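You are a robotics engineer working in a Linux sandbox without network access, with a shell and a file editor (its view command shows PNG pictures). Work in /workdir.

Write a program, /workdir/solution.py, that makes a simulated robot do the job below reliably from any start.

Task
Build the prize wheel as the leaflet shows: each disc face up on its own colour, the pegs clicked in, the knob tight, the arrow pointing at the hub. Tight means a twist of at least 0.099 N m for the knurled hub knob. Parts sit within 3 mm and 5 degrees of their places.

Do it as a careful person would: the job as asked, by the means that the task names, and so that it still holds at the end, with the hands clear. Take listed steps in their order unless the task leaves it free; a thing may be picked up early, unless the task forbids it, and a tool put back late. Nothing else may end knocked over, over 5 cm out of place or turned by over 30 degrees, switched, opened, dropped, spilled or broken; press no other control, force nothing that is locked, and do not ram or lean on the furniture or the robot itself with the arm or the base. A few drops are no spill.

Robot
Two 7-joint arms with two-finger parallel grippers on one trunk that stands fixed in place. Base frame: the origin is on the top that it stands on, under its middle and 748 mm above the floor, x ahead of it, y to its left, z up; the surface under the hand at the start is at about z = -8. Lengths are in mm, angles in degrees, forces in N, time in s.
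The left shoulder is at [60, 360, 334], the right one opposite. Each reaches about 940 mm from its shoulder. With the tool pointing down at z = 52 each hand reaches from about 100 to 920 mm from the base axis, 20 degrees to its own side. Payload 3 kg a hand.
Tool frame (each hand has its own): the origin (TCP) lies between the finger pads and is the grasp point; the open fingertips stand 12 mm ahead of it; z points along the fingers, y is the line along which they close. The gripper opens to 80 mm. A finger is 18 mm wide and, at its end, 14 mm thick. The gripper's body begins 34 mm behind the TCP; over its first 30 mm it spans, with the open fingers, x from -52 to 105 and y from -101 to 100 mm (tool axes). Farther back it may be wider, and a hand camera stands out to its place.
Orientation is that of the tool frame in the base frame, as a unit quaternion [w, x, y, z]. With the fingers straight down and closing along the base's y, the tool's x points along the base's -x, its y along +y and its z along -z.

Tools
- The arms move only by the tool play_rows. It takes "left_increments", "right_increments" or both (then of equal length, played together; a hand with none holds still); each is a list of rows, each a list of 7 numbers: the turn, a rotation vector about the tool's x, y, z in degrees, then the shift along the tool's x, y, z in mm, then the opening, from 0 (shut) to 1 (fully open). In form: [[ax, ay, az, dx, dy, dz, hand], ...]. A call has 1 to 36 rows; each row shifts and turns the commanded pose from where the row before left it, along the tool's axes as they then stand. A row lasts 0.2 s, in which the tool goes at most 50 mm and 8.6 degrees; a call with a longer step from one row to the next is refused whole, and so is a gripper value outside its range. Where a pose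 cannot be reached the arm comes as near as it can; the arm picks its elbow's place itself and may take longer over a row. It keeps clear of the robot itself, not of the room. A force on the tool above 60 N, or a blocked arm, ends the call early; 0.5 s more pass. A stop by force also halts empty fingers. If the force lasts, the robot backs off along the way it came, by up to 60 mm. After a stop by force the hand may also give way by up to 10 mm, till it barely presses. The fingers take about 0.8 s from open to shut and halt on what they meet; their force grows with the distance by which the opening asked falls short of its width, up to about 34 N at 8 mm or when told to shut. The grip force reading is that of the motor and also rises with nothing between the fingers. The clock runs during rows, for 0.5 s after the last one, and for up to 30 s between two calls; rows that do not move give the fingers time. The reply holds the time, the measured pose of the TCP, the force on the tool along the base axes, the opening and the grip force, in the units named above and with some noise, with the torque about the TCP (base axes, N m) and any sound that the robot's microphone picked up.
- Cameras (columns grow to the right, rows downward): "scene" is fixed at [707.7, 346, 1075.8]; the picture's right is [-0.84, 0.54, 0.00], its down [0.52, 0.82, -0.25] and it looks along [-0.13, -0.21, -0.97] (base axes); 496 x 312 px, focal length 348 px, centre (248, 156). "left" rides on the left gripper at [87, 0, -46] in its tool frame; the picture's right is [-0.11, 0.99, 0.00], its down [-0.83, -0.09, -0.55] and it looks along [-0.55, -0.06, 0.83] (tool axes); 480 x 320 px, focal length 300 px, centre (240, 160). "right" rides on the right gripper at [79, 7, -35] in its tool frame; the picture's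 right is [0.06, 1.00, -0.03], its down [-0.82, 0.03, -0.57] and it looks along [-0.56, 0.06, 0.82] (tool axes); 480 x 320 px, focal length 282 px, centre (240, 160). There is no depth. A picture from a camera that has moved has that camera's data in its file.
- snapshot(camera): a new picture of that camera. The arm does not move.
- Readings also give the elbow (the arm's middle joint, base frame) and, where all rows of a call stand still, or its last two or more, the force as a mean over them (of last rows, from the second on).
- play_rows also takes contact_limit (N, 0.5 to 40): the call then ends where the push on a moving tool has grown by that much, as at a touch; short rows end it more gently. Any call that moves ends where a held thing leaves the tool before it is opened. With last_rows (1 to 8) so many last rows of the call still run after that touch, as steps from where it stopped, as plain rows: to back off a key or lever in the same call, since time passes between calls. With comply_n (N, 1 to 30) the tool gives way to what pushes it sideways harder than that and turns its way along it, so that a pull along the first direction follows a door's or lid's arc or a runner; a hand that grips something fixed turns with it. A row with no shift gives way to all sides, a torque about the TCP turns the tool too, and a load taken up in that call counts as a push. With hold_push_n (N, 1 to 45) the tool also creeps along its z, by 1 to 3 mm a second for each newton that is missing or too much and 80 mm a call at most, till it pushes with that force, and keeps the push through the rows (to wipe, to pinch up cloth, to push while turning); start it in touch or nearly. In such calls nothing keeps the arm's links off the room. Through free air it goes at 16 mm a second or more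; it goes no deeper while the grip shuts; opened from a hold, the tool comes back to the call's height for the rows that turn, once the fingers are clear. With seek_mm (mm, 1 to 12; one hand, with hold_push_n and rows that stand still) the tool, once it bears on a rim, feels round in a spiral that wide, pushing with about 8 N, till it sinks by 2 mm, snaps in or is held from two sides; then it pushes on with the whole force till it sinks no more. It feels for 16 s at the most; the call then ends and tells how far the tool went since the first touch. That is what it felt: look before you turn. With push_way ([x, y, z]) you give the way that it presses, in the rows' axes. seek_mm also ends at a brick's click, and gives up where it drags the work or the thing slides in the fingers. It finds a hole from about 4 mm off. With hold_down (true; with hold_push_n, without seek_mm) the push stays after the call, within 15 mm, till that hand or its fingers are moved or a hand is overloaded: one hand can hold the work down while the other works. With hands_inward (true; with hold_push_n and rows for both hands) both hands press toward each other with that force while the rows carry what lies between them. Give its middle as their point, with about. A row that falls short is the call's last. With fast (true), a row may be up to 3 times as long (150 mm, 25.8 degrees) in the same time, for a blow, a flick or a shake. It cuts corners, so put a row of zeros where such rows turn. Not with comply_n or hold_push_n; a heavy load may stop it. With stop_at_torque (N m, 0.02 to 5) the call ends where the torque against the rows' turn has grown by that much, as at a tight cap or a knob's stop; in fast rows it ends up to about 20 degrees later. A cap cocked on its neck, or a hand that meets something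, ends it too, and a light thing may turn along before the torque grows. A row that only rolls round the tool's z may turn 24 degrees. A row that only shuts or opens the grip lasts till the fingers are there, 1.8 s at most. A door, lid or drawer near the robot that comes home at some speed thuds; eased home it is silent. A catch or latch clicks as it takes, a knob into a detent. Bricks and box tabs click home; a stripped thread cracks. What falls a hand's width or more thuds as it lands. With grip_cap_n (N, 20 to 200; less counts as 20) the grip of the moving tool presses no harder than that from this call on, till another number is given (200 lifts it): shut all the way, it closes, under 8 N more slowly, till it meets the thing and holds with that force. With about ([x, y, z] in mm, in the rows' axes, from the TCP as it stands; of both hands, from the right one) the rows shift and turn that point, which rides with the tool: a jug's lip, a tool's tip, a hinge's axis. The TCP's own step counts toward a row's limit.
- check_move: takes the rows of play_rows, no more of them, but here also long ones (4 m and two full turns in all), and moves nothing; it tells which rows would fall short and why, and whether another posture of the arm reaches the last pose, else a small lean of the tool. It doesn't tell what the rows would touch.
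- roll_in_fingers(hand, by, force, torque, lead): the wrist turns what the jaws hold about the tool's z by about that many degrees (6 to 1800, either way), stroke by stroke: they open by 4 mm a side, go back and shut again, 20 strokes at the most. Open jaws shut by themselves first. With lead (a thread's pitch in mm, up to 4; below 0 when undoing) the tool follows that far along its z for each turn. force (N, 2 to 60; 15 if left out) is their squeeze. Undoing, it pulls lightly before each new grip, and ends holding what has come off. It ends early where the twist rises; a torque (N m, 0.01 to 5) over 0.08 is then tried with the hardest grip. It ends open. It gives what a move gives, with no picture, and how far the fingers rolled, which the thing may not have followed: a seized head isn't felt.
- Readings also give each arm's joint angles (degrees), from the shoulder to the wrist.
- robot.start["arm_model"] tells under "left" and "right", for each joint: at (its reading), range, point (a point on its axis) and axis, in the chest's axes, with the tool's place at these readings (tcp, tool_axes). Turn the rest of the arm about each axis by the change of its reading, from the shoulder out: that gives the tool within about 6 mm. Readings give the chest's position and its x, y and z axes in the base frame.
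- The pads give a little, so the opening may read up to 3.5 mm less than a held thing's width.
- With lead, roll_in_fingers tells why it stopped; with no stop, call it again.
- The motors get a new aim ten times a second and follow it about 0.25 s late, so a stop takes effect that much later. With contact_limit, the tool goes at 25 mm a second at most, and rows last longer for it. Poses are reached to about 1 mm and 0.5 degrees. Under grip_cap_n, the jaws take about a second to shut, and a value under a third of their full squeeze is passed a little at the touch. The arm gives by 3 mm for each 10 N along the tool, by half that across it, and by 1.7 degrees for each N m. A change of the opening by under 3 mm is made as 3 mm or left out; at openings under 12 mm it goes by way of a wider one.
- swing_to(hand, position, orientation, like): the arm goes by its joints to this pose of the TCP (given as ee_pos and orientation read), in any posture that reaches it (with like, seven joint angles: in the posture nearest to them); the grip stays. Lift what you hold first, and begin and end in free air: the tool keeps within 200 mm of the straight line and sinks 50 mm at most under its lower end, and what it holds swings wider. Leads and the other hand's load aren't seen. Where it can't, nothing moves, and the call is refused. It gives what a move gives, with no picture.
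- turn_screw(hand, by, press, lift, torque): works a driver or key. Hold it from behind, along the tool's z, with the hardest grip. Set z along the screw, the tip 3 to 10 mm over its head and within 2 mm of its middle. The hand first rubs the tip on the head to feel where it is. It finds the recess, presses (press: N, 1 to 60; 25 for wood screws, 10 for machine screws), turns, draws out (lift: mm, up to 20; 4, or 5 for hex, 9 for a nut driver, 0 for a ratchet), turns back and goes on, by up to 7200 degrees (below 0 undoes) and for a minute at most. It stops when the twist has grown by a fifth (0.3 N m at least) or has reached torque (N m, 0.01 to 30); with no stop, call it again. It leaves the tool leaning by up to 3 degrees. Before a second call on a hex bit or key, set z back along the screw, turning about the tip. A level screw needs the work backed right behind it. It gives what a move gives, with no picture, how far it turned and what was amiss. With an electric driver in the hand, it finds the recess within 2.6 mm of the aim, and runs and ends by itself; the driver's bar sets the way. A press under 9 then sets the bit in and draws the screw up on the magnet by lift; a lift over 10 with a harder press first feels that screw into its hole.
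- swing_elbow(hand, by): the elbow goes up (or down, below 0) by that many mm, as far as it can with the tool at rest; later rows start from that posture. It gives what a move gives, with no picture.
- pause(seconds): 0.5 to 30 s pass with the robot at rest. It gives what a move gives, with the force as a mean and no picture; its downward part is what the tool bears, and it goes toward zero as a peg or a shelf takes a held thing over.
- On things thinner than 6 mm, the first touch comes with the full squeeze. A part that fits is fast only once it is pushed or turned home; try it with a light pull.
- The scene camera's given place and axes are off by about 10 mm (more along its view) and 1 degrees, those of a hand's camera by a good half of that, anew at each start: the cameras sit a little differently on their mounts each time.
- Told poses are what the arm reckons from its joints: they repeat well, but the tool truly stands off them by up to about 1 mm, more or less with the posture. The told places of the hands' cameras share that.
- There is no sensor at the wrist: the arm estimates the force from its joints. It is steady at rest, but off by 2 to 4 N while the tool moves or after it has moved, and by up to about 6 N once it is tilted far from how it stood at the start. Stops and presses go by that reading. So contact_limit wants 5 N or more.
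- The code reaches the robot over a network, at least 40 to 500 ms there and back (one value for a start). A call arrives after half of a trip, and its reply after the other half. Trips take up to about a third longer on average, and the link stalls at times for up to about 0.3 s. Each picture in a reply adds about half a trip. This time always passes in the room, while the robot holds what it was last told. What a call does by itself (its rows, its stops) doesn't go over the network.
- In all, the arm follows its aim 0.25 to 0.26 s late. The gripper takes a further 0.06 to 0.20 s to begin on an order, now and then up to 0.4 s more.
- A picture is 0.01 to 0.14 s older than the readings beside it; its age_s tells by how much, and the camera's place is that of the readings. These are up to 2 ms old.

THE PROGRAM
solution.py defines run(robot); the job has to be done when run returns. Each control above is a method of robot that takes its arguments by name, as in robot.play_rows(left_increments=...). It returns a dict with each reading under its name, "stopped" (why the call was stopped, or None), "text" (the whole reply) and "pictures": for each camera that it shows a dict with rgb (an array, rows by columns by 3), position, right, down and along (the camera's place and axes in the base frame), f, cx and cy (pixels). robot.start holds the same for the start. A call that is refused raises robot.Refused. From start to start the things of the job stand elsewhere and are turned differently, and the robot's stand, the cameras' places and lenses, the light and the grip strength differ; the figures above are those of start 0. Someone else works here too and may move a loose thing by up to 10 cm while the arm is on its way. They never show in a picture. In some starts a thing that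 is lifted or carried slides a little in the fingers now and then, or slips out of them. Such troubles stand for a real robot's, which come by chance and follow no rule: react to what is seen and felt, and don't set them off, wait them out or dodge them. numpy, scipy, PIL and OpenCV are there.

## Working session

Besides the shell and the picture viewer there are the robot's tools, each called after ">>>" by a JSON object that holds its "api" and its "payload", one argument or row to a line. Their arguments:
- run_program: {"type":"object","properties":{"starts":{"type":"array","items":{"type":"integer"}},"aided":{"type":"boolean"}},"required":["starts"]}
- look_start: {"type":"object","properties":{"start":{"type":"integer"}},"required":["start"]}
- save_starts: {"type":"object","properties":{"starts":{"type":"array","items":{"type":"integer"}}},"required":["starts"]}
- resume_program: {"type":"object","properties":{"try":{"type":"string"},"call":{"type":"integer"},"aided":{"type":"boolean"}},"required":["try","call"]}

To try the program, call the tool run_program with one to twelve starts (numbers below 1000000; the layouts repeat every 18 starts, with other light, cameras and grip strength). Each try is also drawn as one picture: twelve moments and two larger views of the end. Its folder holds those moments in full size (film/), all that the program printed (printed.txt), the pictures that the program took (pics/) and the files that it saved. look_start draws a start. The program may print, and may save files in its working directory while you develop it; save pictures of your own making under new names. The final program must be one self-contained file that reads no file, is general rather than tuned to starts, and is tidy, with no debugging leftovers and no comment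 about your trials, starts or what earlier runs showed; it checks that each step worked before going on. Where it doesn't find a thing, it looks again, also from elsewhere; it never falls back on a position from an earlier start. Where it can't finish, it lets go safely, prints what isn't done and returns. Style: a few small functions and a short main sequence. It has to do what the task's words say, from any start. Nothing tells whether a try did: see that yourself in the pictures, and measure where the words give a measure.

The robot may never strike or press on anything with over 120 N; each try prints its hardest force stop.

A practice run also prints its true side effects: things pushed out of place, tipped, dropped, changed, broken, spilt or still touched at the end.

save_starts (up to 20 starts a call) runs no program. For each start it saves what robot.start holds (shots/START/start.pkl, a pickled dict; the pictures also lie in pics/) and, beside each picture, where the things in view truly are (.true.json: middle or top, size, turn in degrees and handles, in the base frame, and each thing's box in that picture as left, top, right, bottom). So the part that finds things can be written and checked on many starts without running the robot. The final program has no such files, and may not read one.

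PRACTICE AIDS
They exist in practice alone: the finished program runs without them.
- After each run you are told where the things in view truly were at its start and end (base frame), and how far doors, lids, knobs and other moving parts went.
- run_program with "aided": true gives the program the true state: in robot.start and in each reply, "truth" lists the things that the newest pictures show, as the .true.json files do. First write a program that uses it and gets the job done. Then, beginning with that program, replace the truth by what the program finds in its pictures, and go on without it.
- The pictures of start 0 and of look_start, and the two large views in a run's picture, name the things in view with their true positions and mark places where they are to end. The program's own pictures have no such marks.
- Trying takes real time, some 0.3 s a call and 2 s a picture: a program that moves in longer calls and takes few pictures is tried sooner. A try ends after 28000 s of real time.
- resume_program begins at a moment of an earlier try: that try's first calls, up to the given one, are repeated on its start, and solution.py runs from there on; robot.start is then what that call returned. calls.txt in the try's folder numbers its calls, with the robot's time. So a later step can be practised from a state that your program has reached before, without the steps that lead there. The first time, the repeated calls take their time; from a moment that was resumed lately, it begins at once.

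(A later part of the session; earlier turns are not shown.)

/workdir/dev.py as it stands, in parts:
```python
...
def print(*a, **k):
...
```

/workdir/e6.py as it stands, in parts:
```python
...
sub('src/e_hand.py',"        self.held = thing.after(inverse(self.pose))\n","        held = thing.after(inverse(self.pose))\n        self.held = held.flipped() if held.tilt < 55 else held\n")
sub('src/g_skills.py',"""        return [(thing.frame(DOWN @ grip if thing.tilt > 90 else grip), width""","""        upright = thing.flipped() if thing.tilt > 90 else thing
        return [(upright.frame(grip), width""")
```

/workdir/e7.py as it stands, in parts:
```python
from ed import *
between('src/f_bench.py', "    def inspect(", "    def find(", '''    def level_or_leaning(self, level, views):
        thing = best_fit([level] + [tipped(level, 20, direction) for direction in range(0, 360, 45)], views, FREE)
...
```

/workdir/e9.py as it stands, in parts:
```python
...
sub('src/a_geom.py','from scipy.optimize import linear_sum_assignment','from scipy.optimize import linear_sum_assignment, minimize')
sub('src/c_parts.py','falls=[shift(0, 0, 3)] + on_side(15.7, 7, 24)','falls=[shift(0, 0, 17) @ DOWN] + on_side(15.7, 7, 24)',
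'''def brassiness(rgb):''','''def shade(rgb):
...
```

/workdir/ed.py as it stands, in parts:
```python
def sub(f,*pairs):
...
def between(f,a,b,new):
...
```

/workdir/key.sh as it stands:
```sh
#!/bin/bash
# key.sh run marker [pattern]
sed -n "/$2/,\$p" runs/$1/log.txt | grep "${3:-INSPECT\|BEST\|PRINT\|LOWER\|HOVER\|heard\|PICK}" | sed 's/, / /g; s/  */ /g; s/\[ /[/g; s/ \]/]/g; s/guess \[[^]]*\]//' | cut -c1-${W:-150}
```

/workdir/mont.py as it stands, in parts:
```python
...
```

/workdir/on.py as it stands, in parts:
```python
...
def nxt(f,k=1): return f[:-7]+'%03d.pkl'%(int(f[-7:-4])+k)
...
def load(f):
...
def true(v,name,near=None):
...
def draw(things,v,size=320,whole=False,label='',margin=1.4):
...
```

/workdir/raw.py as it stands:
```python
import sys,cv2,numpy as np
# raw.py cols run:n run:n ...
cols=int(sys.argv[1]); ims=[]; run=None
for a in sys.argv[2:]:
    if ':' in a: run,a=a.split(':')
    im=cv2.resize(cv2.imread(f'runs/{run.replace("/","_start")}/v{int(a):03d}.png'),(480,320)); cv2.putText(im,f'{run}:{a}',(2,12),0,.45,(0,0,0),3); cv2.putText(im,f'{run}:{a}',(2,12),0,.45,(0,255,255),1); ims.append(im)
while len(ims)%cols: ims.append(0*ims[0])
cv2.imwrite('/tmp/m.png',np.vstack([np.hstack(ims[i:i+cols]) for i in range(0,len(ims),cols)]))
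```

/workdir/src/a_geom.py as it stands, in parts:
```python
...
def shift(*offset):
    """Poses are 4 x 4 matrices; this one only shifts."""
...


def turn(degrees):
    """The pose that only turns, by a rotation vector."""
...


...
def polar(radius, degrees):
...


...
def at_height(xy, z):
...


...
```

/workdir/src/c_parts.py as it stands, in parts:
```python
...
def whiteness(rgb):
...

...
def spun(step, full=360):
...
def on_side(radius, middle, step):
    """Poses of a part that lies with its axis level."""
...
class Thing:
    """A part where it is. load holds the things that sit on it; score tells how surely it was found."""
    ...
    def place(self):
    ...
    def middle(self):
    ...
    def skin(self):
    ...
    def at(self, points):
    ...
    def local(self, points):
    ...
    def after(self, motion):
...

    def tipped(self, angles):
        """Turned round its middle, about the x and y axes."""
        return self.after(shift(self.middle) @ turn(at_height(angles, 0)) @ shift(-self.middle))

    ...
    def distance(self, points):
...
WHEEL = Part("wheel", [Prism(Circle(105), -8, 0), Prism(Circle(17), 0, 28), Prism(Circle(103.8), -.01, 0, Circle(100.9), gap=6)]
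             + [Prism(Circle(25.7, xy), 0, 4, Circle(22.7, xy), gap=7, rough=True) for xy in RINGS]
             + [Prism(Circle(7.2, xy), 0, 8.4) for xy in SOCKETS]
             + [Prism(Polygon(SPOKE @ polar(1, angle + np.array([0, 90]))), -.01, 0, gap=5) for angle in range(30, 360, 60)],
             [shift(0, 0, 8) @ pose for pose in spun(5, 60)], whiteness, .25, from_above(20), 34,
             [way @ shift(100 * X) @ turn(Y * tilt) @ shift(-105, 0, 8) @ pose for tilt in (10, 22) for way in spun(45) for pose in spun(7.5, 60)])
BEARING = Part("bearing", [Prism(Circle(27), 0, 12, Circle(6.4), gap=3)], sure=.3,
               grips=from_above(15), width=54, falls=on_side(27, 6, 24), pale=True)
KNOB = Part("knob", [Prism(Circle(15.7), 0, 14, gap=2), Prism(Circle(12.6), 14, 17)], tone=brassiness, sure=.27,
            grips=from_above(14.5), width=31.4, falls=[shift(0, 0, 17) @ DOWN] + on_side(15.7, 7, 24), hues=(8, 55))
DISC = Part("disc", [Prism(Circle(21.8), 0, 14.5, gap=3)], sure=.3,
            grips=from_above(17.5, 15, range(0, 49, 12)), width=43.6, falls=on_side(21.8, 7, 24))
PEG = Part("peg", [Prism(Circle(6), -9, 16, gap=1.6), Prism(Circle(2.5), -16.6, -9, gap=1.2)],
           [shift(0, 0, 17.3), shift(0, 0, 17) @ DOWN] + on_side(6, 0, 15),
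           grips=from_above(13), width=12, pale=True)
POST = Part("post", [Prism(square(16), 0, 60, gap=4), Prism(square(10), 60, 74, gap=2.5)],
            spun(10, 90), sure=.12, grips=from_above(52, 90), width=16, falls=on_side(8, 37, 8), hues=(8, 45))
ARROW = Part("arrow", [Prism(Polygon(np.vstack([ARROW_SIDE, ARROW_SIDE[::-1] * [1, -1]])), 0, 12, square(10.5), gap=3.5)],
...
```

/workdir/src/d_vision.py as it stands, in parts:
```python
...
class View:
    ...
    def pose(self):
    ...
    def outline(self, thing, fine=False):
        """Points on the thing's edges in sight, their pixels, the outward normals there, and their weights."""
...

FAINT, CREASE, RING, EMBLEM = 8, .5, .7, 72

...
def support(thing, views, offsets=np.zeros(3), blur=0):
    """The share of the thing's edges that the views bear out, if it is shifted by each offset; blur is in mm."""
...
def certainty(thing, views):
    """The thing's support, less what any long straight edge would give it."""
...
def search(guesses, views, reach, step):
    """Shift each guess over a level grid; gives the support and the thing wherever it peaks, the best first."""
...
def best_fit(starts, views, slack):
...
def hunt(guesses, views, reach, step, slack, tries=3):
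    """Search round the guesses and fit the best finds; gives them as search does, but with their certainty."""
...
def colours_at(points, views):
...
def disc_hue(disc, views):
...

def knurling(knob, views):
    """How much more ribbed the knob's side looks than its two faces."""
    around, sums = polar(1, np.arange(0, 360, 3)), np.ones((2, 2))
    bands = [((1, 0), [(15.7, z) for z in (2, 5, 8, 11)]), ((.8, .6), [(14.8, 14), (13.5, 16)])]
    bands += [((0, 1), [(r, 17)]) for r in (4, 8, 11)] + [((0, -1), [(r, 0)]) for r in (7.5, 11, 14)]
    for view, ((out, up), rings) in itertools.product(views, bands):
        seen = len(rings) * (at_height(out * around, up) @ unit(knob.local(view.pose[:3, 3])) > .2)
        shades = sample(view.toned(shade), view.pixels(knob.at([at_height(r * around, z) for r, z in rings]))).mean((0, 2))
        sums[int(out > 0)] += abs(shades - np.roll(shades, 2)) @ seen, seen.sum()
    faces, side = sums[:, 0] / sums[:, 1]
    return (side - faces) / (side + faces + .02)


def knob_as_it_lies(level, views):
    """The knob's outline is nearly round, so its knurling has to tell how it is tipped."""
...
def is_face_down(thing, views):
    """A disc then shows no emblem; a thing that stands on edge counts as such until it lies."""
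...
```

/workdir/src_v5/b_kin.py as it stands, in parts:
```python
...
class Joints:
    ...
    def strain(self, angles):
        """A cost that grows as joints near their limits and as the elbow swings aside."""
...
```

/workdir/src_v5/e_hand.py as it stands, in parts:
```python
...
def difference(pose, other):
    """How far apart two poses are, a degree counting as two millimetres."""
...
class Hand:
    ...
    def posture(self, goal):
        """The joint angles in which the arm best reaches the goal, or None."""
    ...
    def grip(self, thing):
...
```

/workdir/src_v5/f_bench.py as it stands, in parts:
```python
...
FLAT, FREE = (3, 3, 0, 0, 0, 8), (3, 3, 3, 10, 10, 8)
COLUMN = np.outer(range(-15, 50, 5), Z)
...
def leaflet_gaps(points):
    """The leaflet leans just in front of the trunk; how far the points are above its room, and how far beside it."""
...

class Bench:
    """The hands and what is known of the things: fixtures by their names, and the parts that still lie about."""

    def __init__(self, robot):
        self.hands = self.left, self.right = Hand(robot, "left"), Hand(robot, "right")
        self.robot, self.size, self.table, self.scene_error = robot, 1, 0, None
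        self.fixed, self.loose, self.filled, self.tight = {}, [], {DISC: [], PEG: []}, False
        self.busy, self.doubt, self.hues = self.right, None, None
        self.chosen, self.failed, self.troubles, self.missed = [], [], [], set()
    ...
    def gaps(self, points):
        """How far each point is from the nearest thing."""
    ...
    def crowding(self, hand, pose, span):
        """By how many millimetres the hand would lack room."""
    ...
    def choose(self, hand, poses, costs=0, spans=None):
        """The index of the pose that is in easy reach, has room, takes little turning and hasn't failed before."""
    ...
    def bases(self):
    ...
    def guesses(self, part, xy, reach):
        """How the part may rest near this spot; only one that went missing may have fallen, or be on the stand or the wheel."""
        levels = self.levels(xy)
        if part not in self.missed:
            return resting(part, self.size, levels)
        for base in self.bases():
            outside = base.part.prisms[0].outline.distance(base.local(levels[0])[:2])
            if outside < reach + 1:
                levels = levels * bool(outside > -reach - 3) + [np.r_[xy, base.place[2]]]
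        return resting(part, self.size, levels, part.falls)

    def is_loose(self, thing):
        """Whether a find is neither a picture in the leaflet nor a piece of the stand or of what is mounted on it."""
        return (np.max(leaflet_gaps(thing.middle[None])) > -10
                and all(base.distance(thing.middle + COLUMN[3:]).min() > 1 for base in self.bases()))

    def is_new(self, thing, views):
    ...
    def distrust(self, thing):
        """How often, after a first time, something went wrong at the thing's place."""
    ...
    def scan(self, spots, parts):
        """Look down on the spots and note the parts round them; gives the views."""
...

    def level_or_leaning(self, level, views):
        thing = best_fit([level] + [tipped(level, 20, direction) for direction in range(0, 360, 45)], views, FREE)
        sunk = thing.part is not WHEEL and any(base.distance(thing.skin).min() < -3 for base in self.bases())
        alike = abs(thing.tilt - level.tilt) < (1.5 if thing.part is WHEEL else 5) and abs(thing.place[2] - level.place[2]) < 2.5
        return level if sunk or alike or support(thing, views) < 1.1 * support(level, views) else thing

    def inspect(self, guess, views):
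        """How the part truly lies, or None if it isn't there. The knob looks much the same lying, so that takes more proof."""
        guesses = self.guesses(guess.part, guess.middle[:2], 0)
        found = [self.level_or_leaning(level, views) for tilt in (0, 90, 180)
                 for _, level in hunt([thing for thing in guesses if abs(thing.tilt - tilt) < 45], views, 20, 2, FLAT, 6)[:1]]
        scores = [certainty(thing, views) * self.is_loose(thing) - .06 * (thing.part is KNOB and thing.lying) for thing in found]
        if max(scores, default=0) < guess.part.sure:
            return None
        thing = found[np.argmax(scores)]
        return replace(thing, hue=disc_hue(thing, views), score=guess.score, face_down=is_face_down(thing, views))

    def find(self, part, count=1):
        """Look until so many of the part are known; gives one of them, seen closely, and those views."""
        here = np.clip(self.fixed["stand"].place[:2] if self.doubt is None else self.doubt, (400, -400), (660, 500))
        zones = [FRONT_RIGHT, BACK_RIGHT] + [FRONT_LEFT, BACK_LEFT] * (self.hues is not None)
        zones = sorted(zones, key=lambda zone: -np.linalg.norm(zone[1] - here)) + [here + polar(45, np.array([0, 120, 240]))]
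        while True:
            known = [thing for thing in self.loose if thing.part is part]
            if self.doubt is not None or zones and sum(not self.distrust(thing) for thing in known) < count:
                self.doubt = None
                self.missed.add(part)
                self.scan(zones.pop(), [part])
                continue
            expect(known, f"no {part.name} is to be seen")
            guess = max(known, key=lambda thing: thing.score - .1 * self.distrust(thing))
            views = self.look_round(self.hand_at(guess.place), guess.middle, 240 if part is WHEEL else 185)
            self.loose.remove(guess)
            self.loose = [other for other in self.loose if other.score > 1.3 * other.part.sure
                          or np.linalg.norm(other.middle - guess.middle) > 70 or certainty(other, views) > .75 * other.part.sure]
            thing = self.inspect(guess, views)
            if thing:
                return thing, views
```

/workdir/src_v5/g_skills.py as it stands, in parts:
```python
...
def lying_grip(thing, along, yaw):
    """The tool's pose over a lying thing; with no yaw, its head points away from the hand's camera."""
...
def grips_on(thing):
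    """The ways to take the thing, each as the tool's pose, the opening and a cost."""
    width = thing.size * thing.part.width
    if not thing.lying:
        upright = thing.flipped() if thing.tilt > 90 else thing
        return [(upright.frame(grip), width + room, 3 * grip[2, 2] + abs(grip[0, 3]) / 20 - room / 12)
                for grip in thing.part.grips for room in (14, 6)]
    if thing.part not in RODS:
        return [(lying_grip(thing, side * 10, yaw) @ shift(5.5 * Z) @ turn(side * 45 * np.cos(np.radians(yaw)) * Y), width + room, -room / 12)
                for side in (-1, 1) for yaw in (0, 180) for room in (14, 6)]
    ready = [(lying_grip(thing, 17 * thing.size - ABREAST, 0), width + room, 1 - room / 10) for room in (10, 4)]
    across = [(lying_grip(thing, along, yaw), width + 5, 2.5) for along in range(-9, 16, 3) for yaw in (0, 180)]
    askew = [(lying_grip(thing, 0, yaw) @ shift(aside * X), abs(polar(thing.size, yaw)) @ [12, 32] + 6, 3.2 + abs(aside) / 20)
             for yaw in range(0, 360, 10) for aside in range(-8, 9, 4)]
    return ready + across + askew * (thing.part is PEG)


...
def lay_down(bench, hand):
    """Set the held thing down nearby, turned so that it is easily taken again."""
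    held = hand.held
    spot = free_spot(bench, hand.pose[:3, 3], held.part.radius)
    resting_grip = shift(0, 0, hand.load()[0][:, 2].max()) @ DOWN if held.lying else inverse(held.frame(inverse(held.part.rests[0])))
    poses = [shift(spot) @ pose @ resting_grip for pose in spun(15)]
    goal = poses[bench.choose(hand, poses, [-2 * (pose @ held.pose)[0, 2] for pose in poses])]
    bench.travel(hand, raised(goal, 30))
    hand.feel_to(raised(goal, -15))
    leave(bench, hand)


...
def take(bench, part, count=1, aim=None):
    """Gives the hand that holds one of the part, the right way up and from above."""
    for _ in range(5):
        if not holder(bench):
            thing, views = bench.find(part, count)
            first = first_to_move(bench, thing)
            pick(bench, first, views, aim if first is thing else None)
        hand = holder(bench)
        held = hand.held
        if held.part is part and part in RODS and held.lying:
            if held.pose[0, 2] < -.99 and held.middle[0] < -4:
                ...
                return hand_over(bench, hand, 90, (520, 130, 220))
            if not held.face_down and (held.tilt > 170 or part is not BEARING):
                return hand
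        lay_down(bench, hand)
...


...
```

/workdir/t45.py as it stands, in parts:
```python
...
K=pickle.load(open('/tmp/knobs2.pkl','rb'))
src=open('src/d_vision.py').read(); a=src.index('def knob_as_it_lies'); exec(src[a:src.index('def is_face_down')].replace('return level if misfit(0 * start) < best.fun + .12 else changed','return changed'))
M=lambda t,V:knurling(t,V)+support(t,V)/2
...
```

```bash
cd /workdir; grep "PIC" runs/032_start40/log.txt | awk '$1>=740 && $1<=748' | cut -c1-70; cat > t46.py <<'E'
from on import *
f='runs/032_start40/v%s.pkl'%sys.argv[1]
V=[load(f),load(nxt(f))]; b=V[1].bench; h=b.busy
g=[t for t in b.loose if t.score==1][0]; b.loose.remove(g); t=b.inspect(g,V); print(t.place,t.pose[:3,2],b.fixed['stand'].place,h.side,[(x.part.name,x.place.round()) for x in b.loose if np.linalg.norm(x.place-t.place)<150])
for p,o,c in grips_on(t)[:6]:
    q=h.posture(p); print(p[:3,0].round(1),c,round(b.crowding(h,p,o),2),q is not None and q.round(),h.joints.strain(q))
E
./py t46.py $(grep "PIC" runs/032_start40/log.txt | awk '$1==742{print $4}')
```

```text
 742 1449.1 PIC 161 right place_peg.take.find.look_round.look
 744 1452.6 PIC 162 right place_peg.take.find.look_round.look
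 746 1456.8 PIC 163 right place_peg.take.pick
[626.   -76.28   0.22] [ 0.96 -0.28  0.  ] [496.61  38.1   12.69] right [('post', array([605., -15.,  -6.])), ('peg', array([549., -94.,  41.])), ('peg', array([564., -92.,  19.])), ('peg', array([579., -39.,  41.]))]
[-1.   0.3 -0. ] 0.0 4.95 [ 26.  43.   1. 107.  -2.  30.  44.] 0.05053770965750572
[-1.   0.3 -0. ] 0.6 4.95 [ 26.  43.   1. 107.  -2.  30.  44.] 0.05053770965750572
[-1.   0.3 -0. ] 2.5 7.69 [ 26.  43.   1. 107.  -2.  30.  45.] 0.05146352634213237
[ 1.  -0.3 -0. ] 2.5 7.69 [  26.   43.    1.  107.   -2.   30. -135.] 0.0520215127245406
[-1.   0.3 -0. ] 2.5 5.14 [ 26.  43.   1. 107.  -2.  30.  44.] 0.05042240231286803
[ 1.  -0.3 -0. ] 2.5 4.6 [  26.   43.    1.  107.   -2.   30. -136.] 0.05128861519702749
```

```bash
cd /workdir && W=175 ./key.sh 032_start38 "DROP disc" "DROP\|INSPECT\|BEST\|PRINT\|PICK\|LOWER\|heard\|TAKE_STOCK\|hue" | head -40; sed -n '/DROP disc/,$p' runs/032_start38/log.txt | grep PIC | head -9 | cut -c1-80;  sed -n '/DROP post/,$p' runs/032_start40/log.txt | grep PIC | head -9 | cut -c1-80
```

```text
 308 656.6 DROP disc 88.95254757528377 [531.9 50.9 107.]
 310 659.0 PRINT Mishap: the disc was dropped on purpose
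 315 665.0 TAKE_STOCK {'disc': [0 4 1] 'peg': []}
 0.55 hue -137 disc [490.9 304.2 5.5] tilt 0 ERR [-0.1 0.2 -0.1] true tilt 0 blue p
 0.60 hue 27 disc [520.1 224.2 5.5] tilt 0 ERR [0.1 0.2 -0.1] true tilt 0 yellow
 0.43 hue 115 disc [532.5 50.8 32.3] tilt 0 ERR [0.5 -0.2 -5.3] true tilt 0 green 
 329 702.3 INSPECT  0.60 -> disc [519.9 224.2 5.5] tilt 0 ERR [-0.1 0.2 -0.1] true tilt 0 yellow c 0.49
 329 702.3 BEST_GRIP [519.9 224.2 22.8] x [-0.7 -0.7 -0.] open 57 crowd 0.2 z [0. 0. -1.]
 337 713.0 PICK held [0.5 0. 17.7] [-68.8 166. 0.]
 343 720.9 LOWER -0.1 off [0.2 -0.]
 349 728.2 TAKE_STOCK {'disc': [0 4 1 2] 'peg': []}
 353 735.2 INSPECT  0.55 -> disc [491.1 305. 5.5] tilt 0 ERR [0.1 1. -0.1] true tilt 0 blue p c 0.51
 353 735.2 BEST_GRIP [491.1 305. 22.8] x [-1. -0. -0.] open 57 crowd 0.1 z [0. 0. -1.]
 361 746.1 PICK held [-0.2 0. 17.6] [0.3 -179.7 0.]
 367 753.4 LOWER 6.6 off [2.3 4.2]
 373 762.5 PRINT Mishap: the fingers met something beside the disc
 378 768.5 TAKE_STOCK {'disc': [0 4 1 2] 'peg': []}
 396 811.3 INSPECT  0.26 -> None 
 0.30 hue 83 disc [535.7 47.8 32.3] tilt 0 ERR [-1.3 1.8 -5.3] true tilt 0 green 
 0.30 hue 83 disc [535.7 47.8 32.3] tilt 0 ERR [-1.3 1.8 -5.3] true tilt 0 green 
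 421 869.3 INSPECT  0.30 -> None 
 421 869.3 PRINT Mishap: no disc is to be seen
 429 883.9 TAKE_STOCK {'disc': [0 4 1 2] 'peg': []}
 467 975.9 INSPECT  0.25 -> None 
 472 989.4 INSPECT  0.23 -> None 
 472 989.4 PRINT Mishap: no disc is to be seen
 480 1005.2 TAKE_STOCK {'disc': [0 4 1 2] 'peg': []}
 0.33 hue 26 disc [420.5 101.3 27.1] tilt 90 ERR [-53.7 57.9 -12.9] true tilt 0 purple
 0.33 hue 26 disc [420.5 101.3 27.1] tilt 90 ERR [-53.7 57.9 -12.9] true tilt 0 purple
 500 1049.1 INSPECT  0.33 -> None 
 505 1059.8 INSPECT  0.28 -> None 
 515 1082.7 INSPECT  0.30 -> None 
 532 1124.8 INSPECT  0.26 -> None 
 532 1124.8 PRINT Mishap: no disc is to be seen
 537 1135.1 TAKE_STOCK {'disc': [0 4 1 2] 'peg': []}
 0.31 hue 82 disc [534.6 48. 32.3] tilt 0 ERR [-2.4 2. -5.3] true tilt 0 green 
 0.31 hue 82 disc [534.6 48. 32.3] tilt 0 ERR [-2.4 2. -5.3] true tilt 0 green 
 0.31 hue -139 disc [522.2 74.3 32.3] tilt 0 ERR [-3.8 -3.7 -11.3] true tilt 39 blue p
 572 1223.4 INSPECT  0.31 -> None 
 581 1238.8 PRINT Mishap: no disc is to be seen
 313  662.2 PIC 87 left discs_are_in.take_stock.view_wheel.look
 315  665.0 PIC 88 left discs_are_in.take_stock.view_wheel.look
 318  673.3 PIC 89 right place_disc.take.find.scan.look
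 321  680.1 PIC 90 left place_disc.take.find.scan.look
 324  686.7 PIC 91 right place_disc.take.find.scan.look
 327  699.0 PIC 92 left place_disc.take.find.look_round.look
 329  702.3 PIC 93 left place_disc.take.find.look_round.look
 331  705.4 PIC 94 left place_disc.take.pick
 337  713.0 PICK held [ 0.5  0.  17.7] [-68.8 166.    0. ]
1227 2403.3 PIC 283 right post_stands.view_wheel.look
1229 2406.3 PIC 284 right post_stands.view_wheel.look
1231 2411.5 PIC 285 right post_stands.view_fixture.look_round.look
1233 2417.9 PIC 286 right post_stands.view_fixture.look_round.look
1235 2420.7 PIC 287 right set_post.take.find.scan.look
1237 2423.1 PIC 288 right set_post.take.find.scan.look
1239 2425.4 PIC 289 right set_post.take.find.scan.look
1241 2459.8 PIC 290 right set_post.take.find.look_round.look
1243 2464.7 PIC 291 right set_post.take.find.look_round.look
```

```bash
cd /workdir && sed -n '/762.5 PRINT/,$p' runs/032_start38/log.txt | grep PIC | head -2 | cut -c1-50; ./py raw.py 3 032/38:87 88 102 032/40:283 284 288
```

```text
 376  765.8 PIC 102 left discs_are_in.take_stock.v
 378  768.5 PIC 103 left discs_are_in.take_stock.v
```

View /tmp/m.png

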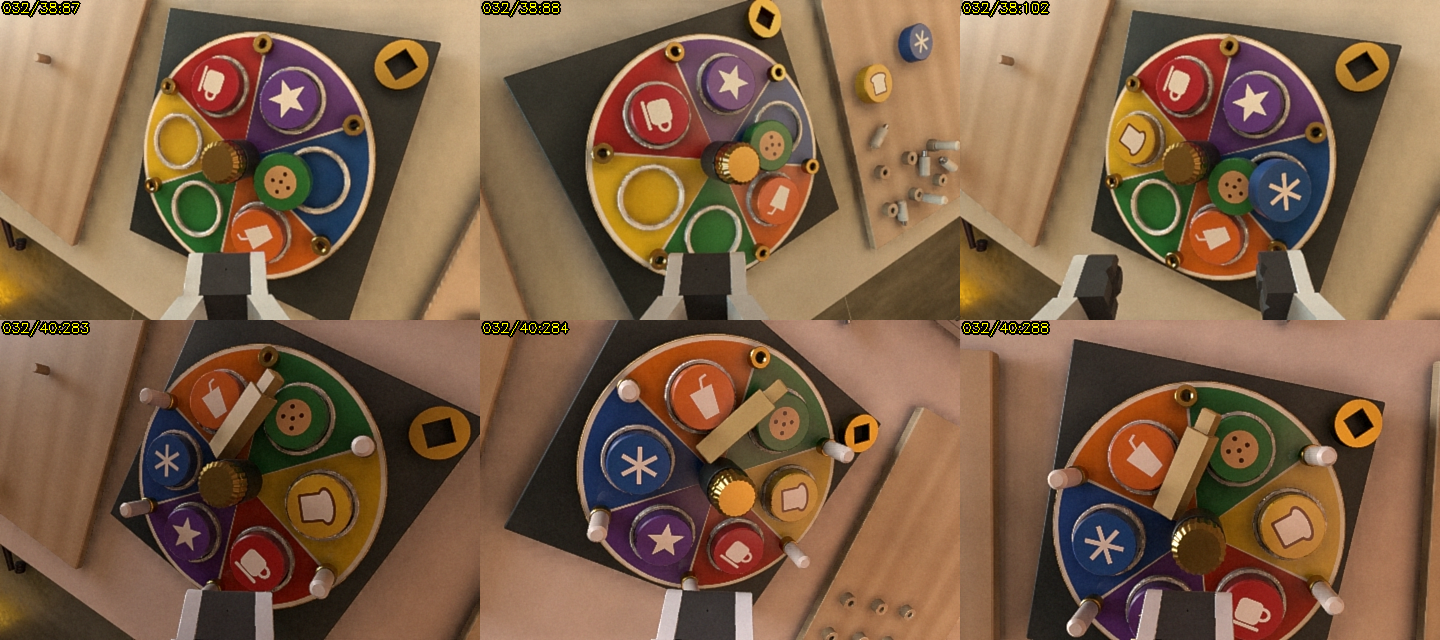

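```bash
cd /workdir && cat > e11.py <<'E'
from ed import *
sub('src/c_parts.py','spun(10, 90), sure=.12, grips','spun(10, 90), sure=.18, grips')
sub('src/d_vision.py','FAINT, CREASE, RING, EMBLEM = 8, .5, .7, 72','FAINT, CREASE, RING, EMBLEM, DARK = 8, .5, .7, 72, 35',
'''def knurling(''','''def mouth_shade(peg, views):
    """How light the mouth of the peg's socket looks; an empty one is dark."""
    colours = colours_at(peg.at(at_height(polar(1.3, np.arange(0, 360, 30)), -7.5)), views)
    return whiteness(colours).mean() if len(colours) else np.nan


def knurling(''')
f='src/f_bench.py'
between(f,'def tipped(','class Bench','')
sub(f,'''        for base in self.bases():
            outside = base.part.prisms[0].outline.distance(base.local(levels[0])[:2])
            if outside < reach + 1:
                levels = levels * bool(outside > -reach - 3) + [np.r_[xy, base.place[2]]]
''','''        for base in self.bases():
            outside = base.part.prisms[0].outline.distance(base.local(levels[0])[:2])
            tops = (0, 13) if base.part is WHEEL and self.filled[DISC] else (0,)
            if outside < reach + 1:
                levels = levels * bool(outside > -reach - 3) + [np.r_[xy, base.place[2] + top] for top in tops]
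''',
'''        """Whether a find is neither a picture in the leaflet nor a piece of the stand or of what is mounted on it."""
        return (np.max(leaflet_gaps(thing.middle[None])) > -10
                and all(base.distance(thing.middle + COLUMN[3:]).min() > 1 for base in self.bases()))
''','''        """Whether a find rests on something, and is neither a picture in the leaflet nor a piece of what is built."""
        return ((thing.skin[:, 2].min() < self.table + 15 or self.gaps(thing.skin).min() < 5)
                and np.max(leaflet_gaps(thing.middle[None])) > -10
                and all(base.distance(thing.middle + COLUMN[3:]).min() > 1 for base in self.bases()))
''')
between(f,'    def level_or_leaning(','    def find(','''    def level_or_leaning(self, level, views):
        if level.part is KNOB:
            return knob_as_it_lies(level, views)
        thing = best_fit([level] + [level.tipped(angles) for angles in polar(20, np.arange(0, 360, 45))], views, FREE)
        sunk = thing.part is not WHEEL and any(base.distance(thing.skin).min() < -3 for base in self.bases())
        alike = abs(thing.tilt - level.tilt) < (1.5 if thing.part is WHEEL else 5) and abs(thing.place[2] - level.place[2]) < 2.5
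        return level if sunk or alike or support(thing, views) < 1.1 * support(level, views) else thing

    def inspect(self, guess, views):
        """How the part truly lies, or None if it isn't there."""
        guesses = self.guesses(guess.part, guess.middle[:2], 0)
        found = [self.level_or_leaning(level, views) for tilt in (0, 90, 180)
                 for _, level in hunt([thing for thing in guesses if abs(thing.tilt - tilt) < 45], views, 20, 2, FLAT, 6)[:1]]
        scores = [(certainty(thing, views) + knurling(thing, views)) / 3 if thing.part is KNOB else certainty(thing, views)
                  for thing in found] * np.array([self.is_loose(thing) for thing in found])
        if max(scores, default=0) < guess.part.sure:
            return None
        thing = found[np.argmax(scores)]
        return replace(thing, hue=disc_hue(thing, views), score=guess.score, face_down=is_face_down(thing, views))

''')
sub(f,'''        """Look until so many of the part are known; gives one of them, seen closely, and those views."""''',
'''        """Look until so many of the part are known; gives one, seen closely, and those views. What fell on the wheel comes first."""''',
'''key=lambda thing: thing.score - .1 * self.distrust(thing))''','''key=lambda thing: thing.score * (1 + (thing.place[2] > self.table + 33 and thing.score > 1.1 * part.sure))
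                        - .1 * self.distrust(thing))''')
E
./py e11.py; cat > t47.py <<'E'
from on import *
def test(f,n,part,reach=110):
    V=[load(nxt(f,k)) for k in range(n)]; b=V[-1].bench; b.missed={part}; b.loose=[t for t in b.loose if t.part is not part]
    it=iter(V); b.look=lambda *a,**k:next(it); t0=time.time(); c=b.fixed['wheel'].place[:2]
    b.scan([c+polar(45,a) for a in range(0,360,360//n)],[part])
    name={'post':'post','disc':'disc','peg':'peg'}[part.name]
    for t in sorted([t for t in b.loose if t.part is part],key=lambda t:-t.score)[:6]:
        x=true(V[0],name,t.middle); print('  ',round(t.score,2),t.middle.round(),round(t.tilt),x and ((t.middle-x['centre']).round(),x['tilt']))
    print(V[0].name,round(time.time()-t0)); return b,V
b,V=test('runs/032_start40/v287.pkl',3,POST)
x=true(V[0],'post')[0]; W=[load('runs/032_start40/v283.pkl'),load('runs/032_start40/v284.pkl')]
g=Thing(POST,shift(np.array(x['centre'])-[0,0,37]),b.size); t=b.inspect(g,W); print(t and (t.middle-x['centre'],t.tilt,certainty(t,W),t.pose[2]))
if t: cv2.imwrite('/tmp/m.png',np.hstack([draw([t],v,400) for v in W]))
test('runs/032_start38/v089.pkl',3,DISC)
E
./py t47.py
```

```text
   0.26 [447.  29.  56.] 90 (array([-0., -3.,  3.]), 78)
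   0.19 [594. -16.  43.] 90 (array([147., -48., -10.]), 78)
   0.16 [594. -34.  15.] 90 (array([147., -66., -38.]), 78)
   0.15 [382.  53.  15.] 90 (array([-65.,  21., -38.]), 78)
032/40:287 46
None
   0.43 [532.  51.  39.] 0 (array([ 0., -0., -6.]), 0)
032/38:089 13
```

```bash
cd /workdir && cat > t48.py <<'E'
from on import *
ims=[]
for n in (283,290):
    W=[load('runs/032_start40/v%d.pkl'%n),load('runs/032_start40/v%d.pkl'%(n+1))]; b=load('runs/032_start40/v287.pkl').bench; b.missed={POST}; b.loose=[]
    x=true(W[0],'post')[0]
    G=[t for t in b.guesses(POST,np.array(x['centre'][:2]),0) if t.tilt>45]
    for s,level in hunt(G,W,20,2,FLAT,6)[:2]:
        t=best_fit([level]+[level.tipped(a) for a in polar(20,np.arange(0,360,45))],W,FREE)
        for y in level,t: print(n,(y.middle-x['centre']).round(1),y.pose[2,:3],'sup %.2f c %.2f'%(support(y,W),certainty(y,W)),'pen',min(base.distance(y.skin).min() for base in b.bases()).round(1),b.is_loose(y))
        ims.append(np.hstack([draw([y],v,300) for y in (level,t) for v in W]))
cv2.imwrite('/tmp/m.png',np.vstack(ims[::2]))
E
./py t48.py
```

```text
283 [-2.4 -3.5  3.1] [-1.  0.  0.] sup 0.24 c 0.15 pen -2.1 True
283 [-1.3 -2.4  4.4] [-0.96 -0.29  0.04] sup 0.37 c 0.26 pen -0.5 True
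283 [-15.4   2.9  -9.9] [-1.  0.  0.] sup 0.16 c 0.12 pen -1.0 True
283 [-15.1   2.3  -9.5] [-0.9  -0.41 -0.13] sup 0.19 c 0.15 pen -4.0 True
290 [ 8.4 -9.5 -9.9] [-1.  0.  0.] sup 0.16 c 0.11 pen -4.4 True
290 [  8.4  -9.9 -10.6] [-1.    0.04  0.02] sup 0.18 c 0.13 pen -4.7 True
290 [-8.1  6.1 -9.9] [-1.  0.  0.] sup 0.14 c 0.10 pen -3.4 True
290 [ -7.6   5.4 -10.5] [-0.99  0.13 -0.01] sup 0.16 c 0.11 pen -3.3 True
```

View /tmp/m.png

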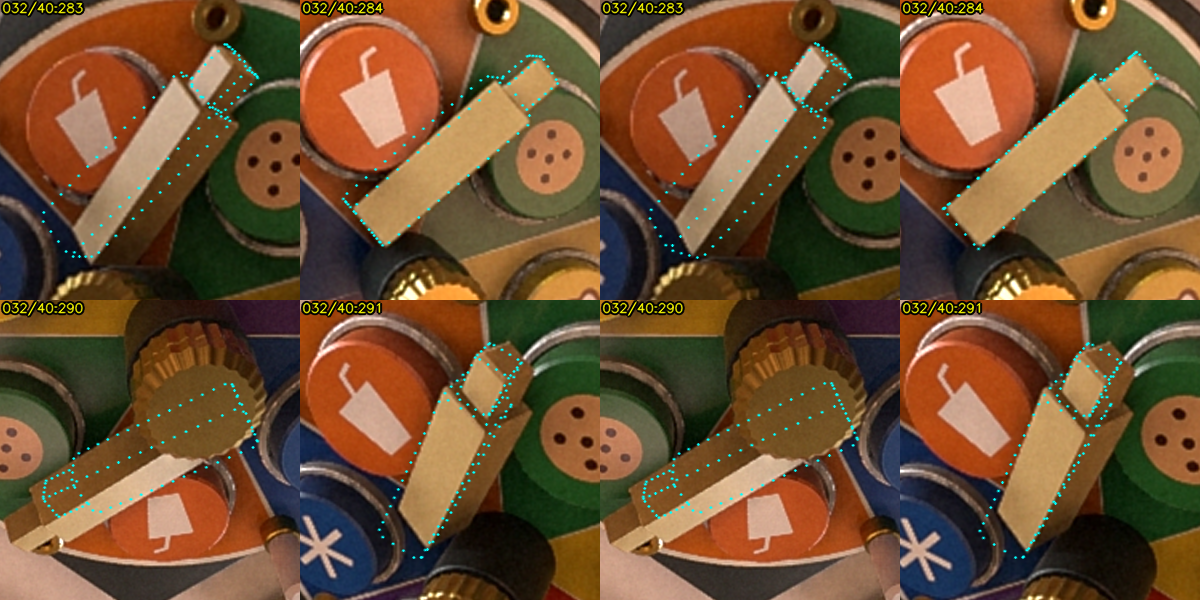

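```bash
cd /workdir && cat > e12.py <<'E'
from ed import *
f='src/f_bench.py'
sub(f,'''        thing = best_fit([level] + [level.tipped(angles) for angles in polar(20, np.arange(0, 360, 45))], views, FREE)
''','''        guesses = [level.tipped(angles).after(shift(0, 0, height)) for height in (-5, 0, 5)
                   for angle in (12, 24, 36) for angles in polar(angle, np.arange(0, 360, 720 / angle))]
        thing = best_fit([level] + [guess for _, guess in search(guesses, views, 8, 2)[:8]], views, FREE)
''','''        alike = abs(thing.tilt - level.tilt) < (1.5 if thing.part is WHEEL else 5) and abs(thing.place[2] - level.place[2]) < 2.5
''','''        alike = abs(np.sort(thing.skin[:, 2]) - np.sort(level.skin[:, 2])).max() < 3.5
''')
f='src/g_skills.py'
sub(f,'''        return [(lying_grip(thing, side * 10, yaw) @ shift(5.5 * Z) @ turn(side * 45 * np.cos(np.radians(yaw)) * Y), width + room, -room / 12)
                for side in (-1, 1) for yaw in (0, 180) for room in (14, 6)]
''','''        by_rim = [(lying_grip(thing, 0, yaw) @ shift(-side * 10, 0, 5.5) @ turn(side * 45 * Y), width + room, -room / 12)
                  for side in (-1, 1) for yaw in (0, 180) for room in (14, 6)]
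        return by_rim + [(lying_grip(thing, 0, yaw), 2 * thing.part.middle[2] + 12, 4) for yaw in (90, 270)]
''',
'''    goal = poses[bench.choose(hand, poses, [-2 * (pose @ held.pose)[0, 2] for pose in poses])]
''','''    later = [min(bench.crowding(hand, grip, opening) + grip[0, 0] for grip, opening, _ in grips_on(held.after(pose))[:2])
             if held.lying else -2 * (pose @ held.pose)[0, 2] for pose in poses]
    goal = poses[bench.choose(hand, poses, 2 * np.array(later))]
''',
'''            if not held.face_down and (held.tilt > 170 or part is not BEARING):''','''            if not held.face_down:''')
E
./py e12.py; cat > t49.py <<'E'
from on import *
t=Thing(DISC,on_side(21.8,7,24)[1])
old=[lying_grip(t, side * 10, yaw) @ shift(5.5 * Z) @ turn(side * 45 * np.cos(np.radians(yaw)) * Y) for side in (-1, 1) for yaw in (0, 180)]
print([min(round(difference(g[0],o),3) for o in old) for g in grips_on(t)])
print(grips_on(Thing(PEG,on_side(6,0,15)[0]))[0][0], on_side(6,0,15)[0])
E
./py t49.py; ./py t47.py | sed -n 6p; (./py t35.py 0 > /tmp/a0 & ./py t35.py 1 > /tmp/a1; wait); sort /tmp/a0 /tmp/a1 | sed 's/  */ /g' | cut -c1-170
```

```text
[np.float64(0.0), np.float64(0.0), np.float64(0.0), np.float64(0.0), np.float64(0.0), np.float64(0.0), np.float64(0.0), np.float64(0.0), np.float64(173.832), np.float64(173.832)]
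[[-1.   0.   0.  -7.3]
 [ 0.   1.   0.   0. ]
 [-0.   0.  -1.  13.8]
 [ 0.   0.   0.   1. ]] [[ 0.  0.  1.  0.]
 [ 0.  1.  0.  0.]
 [-1.  0.  0.  6.]
 [ 0.  0.  0.  1.]]
(array([-0.88, -0.13, -0.5 ]), np.float64(77.89383263346946), np.float64(0.44733330916814673), array([-0.91, -0.36,  0.21, 44.44]))
024/12:129 peg None | was peg [268.6 -20.2 12.9] tilt 0 ERR [-118.4 -18.2 -37.1] true tilt 0 rim pe c 0.22
024/12:140 peg [529. -34. 57.] 4 c 0.24 fd False | was None
024/7:137 peg [659. 166. 9.] 112 c 0.33 fd False | was peg [658.3 162.9 7.7] tilt 102 ERR [ 0.3 -2.1 -2.3] true tilt 112 rim pe c 0.24
024/9:084 disc [513. 447. -1.] 22 c 0.48 fd False | was disc [510. 451.3 4.8] tilt 0 ERR [0. 0.3 0.9] true tilt 0 yellow c 0.37
027/21:065 disc [563. 451. 9.] 0 c 0.43 fd False | was disc [563.3 450.6 7.4] tilt 6 ERR [ 0.5 1.3 -0.6] true tilt 0 yellow c 0.53
027/23:200 peg None | was peg [549.8 84.1 43.7] tilt 0 ERR [-0.2 0.1 -0.3] true tilt 0 rim pe c 0.39
027/26:129 peg [682. 303. 14.] 90 c 0.23 fd False | was peg [682.9 303.6 13.2] tilt 96 ERR [ 76.9 186.6 -42.8] true tilt 0 rim pe c 0.27
027/29:090 disc [354. 434. 5.] 35 c 0.48 fd False | was disc [355.3 437.2 5.7] tilt 29 ERR [1.1 1.8 1.6] true tilt 35 orange c 0.38
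027/34:198 peg None | was peg [564.1 -3.3 53.1] tilt 0 ERR [ 0.1 0.7 -0.9] true tilt 1 rim pe c 0.41
027/34:212 peg None | was peg [494.8 149.9 53.1] tilt 0 ERR [-0.2 -0.1 -0.9] true tilt 2 rim pe c 0.30
029/36:052 knob [564. -95. 28.] 180 c 0.32 fd True | was None
029/36:054 knob None | was knob [438.3 27.6 29.3] tilt 31 c 0.43
029/36:062 knob [564. -95. 28.] 180 c 0.34 fd True | was None
029/36:064 knob None | was knob [544.2 64.9 30.1] tilt 28 c 0.39
029/36:072 knob [563. -95. 28.] 180 c 0.36 fd True | was None
029/36:074 knob None | was knob [544.8 68.3 29. ] tilt 31 c 0.35
029/36:082 knob [566. -95. 14.] 14 c 0.35 fd False | was knob [564.2 -94.8 14.2] tilt 5 c 0.40
029/39:068 knob [547. 7. 14.] 3 c 0.33 fd False | was knob [547.9 8.1 14.3] tilt 15 c 0.36
029/39:076 knob None | was knob [522.4 162.7 30.7] tilt 27 c 0.34
029/39:094 knob [547. 8. 15.] 3 c 0.34 fd False | was knob [548.1 8.3 15. ] tilt 19 c 0.37
029/41:124 disc [559. 190. 11.] 90 c 0.45 fd True | was disc [562.4 196.2 2.5] tilt 22 ERR [-0. 0.1 -2. ] true tilt 90 red pr c 0.32
029/44:066 knob None | was knob [561. 1. 34.7] tilt 29 c 0.42
029/44:074 knob [573. 11. 55.] 88 c 0.21 fd True | was knob [561.2 1.9 34.1] tilt 30 c 0.43
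029/44:092 knob None | was knob [560.7 0.7 35. ] tilt 29 c 0.42
029/44:102 knob None | was knob [560.7 2.4 35.1] tilt 32 c 0.37
214 13
217 12
```

```bash
cd /workdir && cat > t50.py <<'E'
from on import *
ims=[]
for f,part,p in (('runs/024_start9/v084.pkl',DISC,(510,451,5)),('runs/024_start12/v140.pkl',PEG,(529,-34,57)),('runs/029_start36/v082.pkl',KNOB,(564,-95,14))):
    V=[load(f),load(nxt(f))]; b=V[1].bench; b.missed={part}; g=min(b.loose,key=lambda t:np.linalg.norm(t.place-p)); b.loose.remove(g)
    t=b.inspect(g,V); b.level_or_leaning=lambda l,v:l; l=b.inspect(g,V) or t
    print(support(t,V),support(l,V),t.skin[:,2].min(),l.skin[:,2].min(),b.gaps(t.skin).min(),b.filled[PEG],b.fixed['wheel'].distance(t.middle+COLUMN[3:]).round())
    ims.append(np.hstack([draw([y],v,260,margin=1.7) for y in (t,l) for v in V]))
cv2.imwrite('/tmp/m.png',np.vstack(ims))
E
./py t50.py
```

```text
0.5036678971766398 0.40294368240134526 -8.854150838324294 4.822281625219219 -4.858042732349092 [] [288. 288. 287. 287. 287. 287. 287. 287. 288. 288.]
0.2634604564231995 0.2634604564231995 41.55514992332261 41.55514992332261 -0.15511940838812668 [2, 3, 1, 4, 0] [ 6.  6.  6.  9. 13. 18. 23. 28. 32. 37.]
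0.36125962280590734 0.3544176351296154 9.951346051183338 10.641895848594373 -0.7295521371536272 [] [16. 16. 16. 16. 18. 21. 24. 28. 32. 37.]
```

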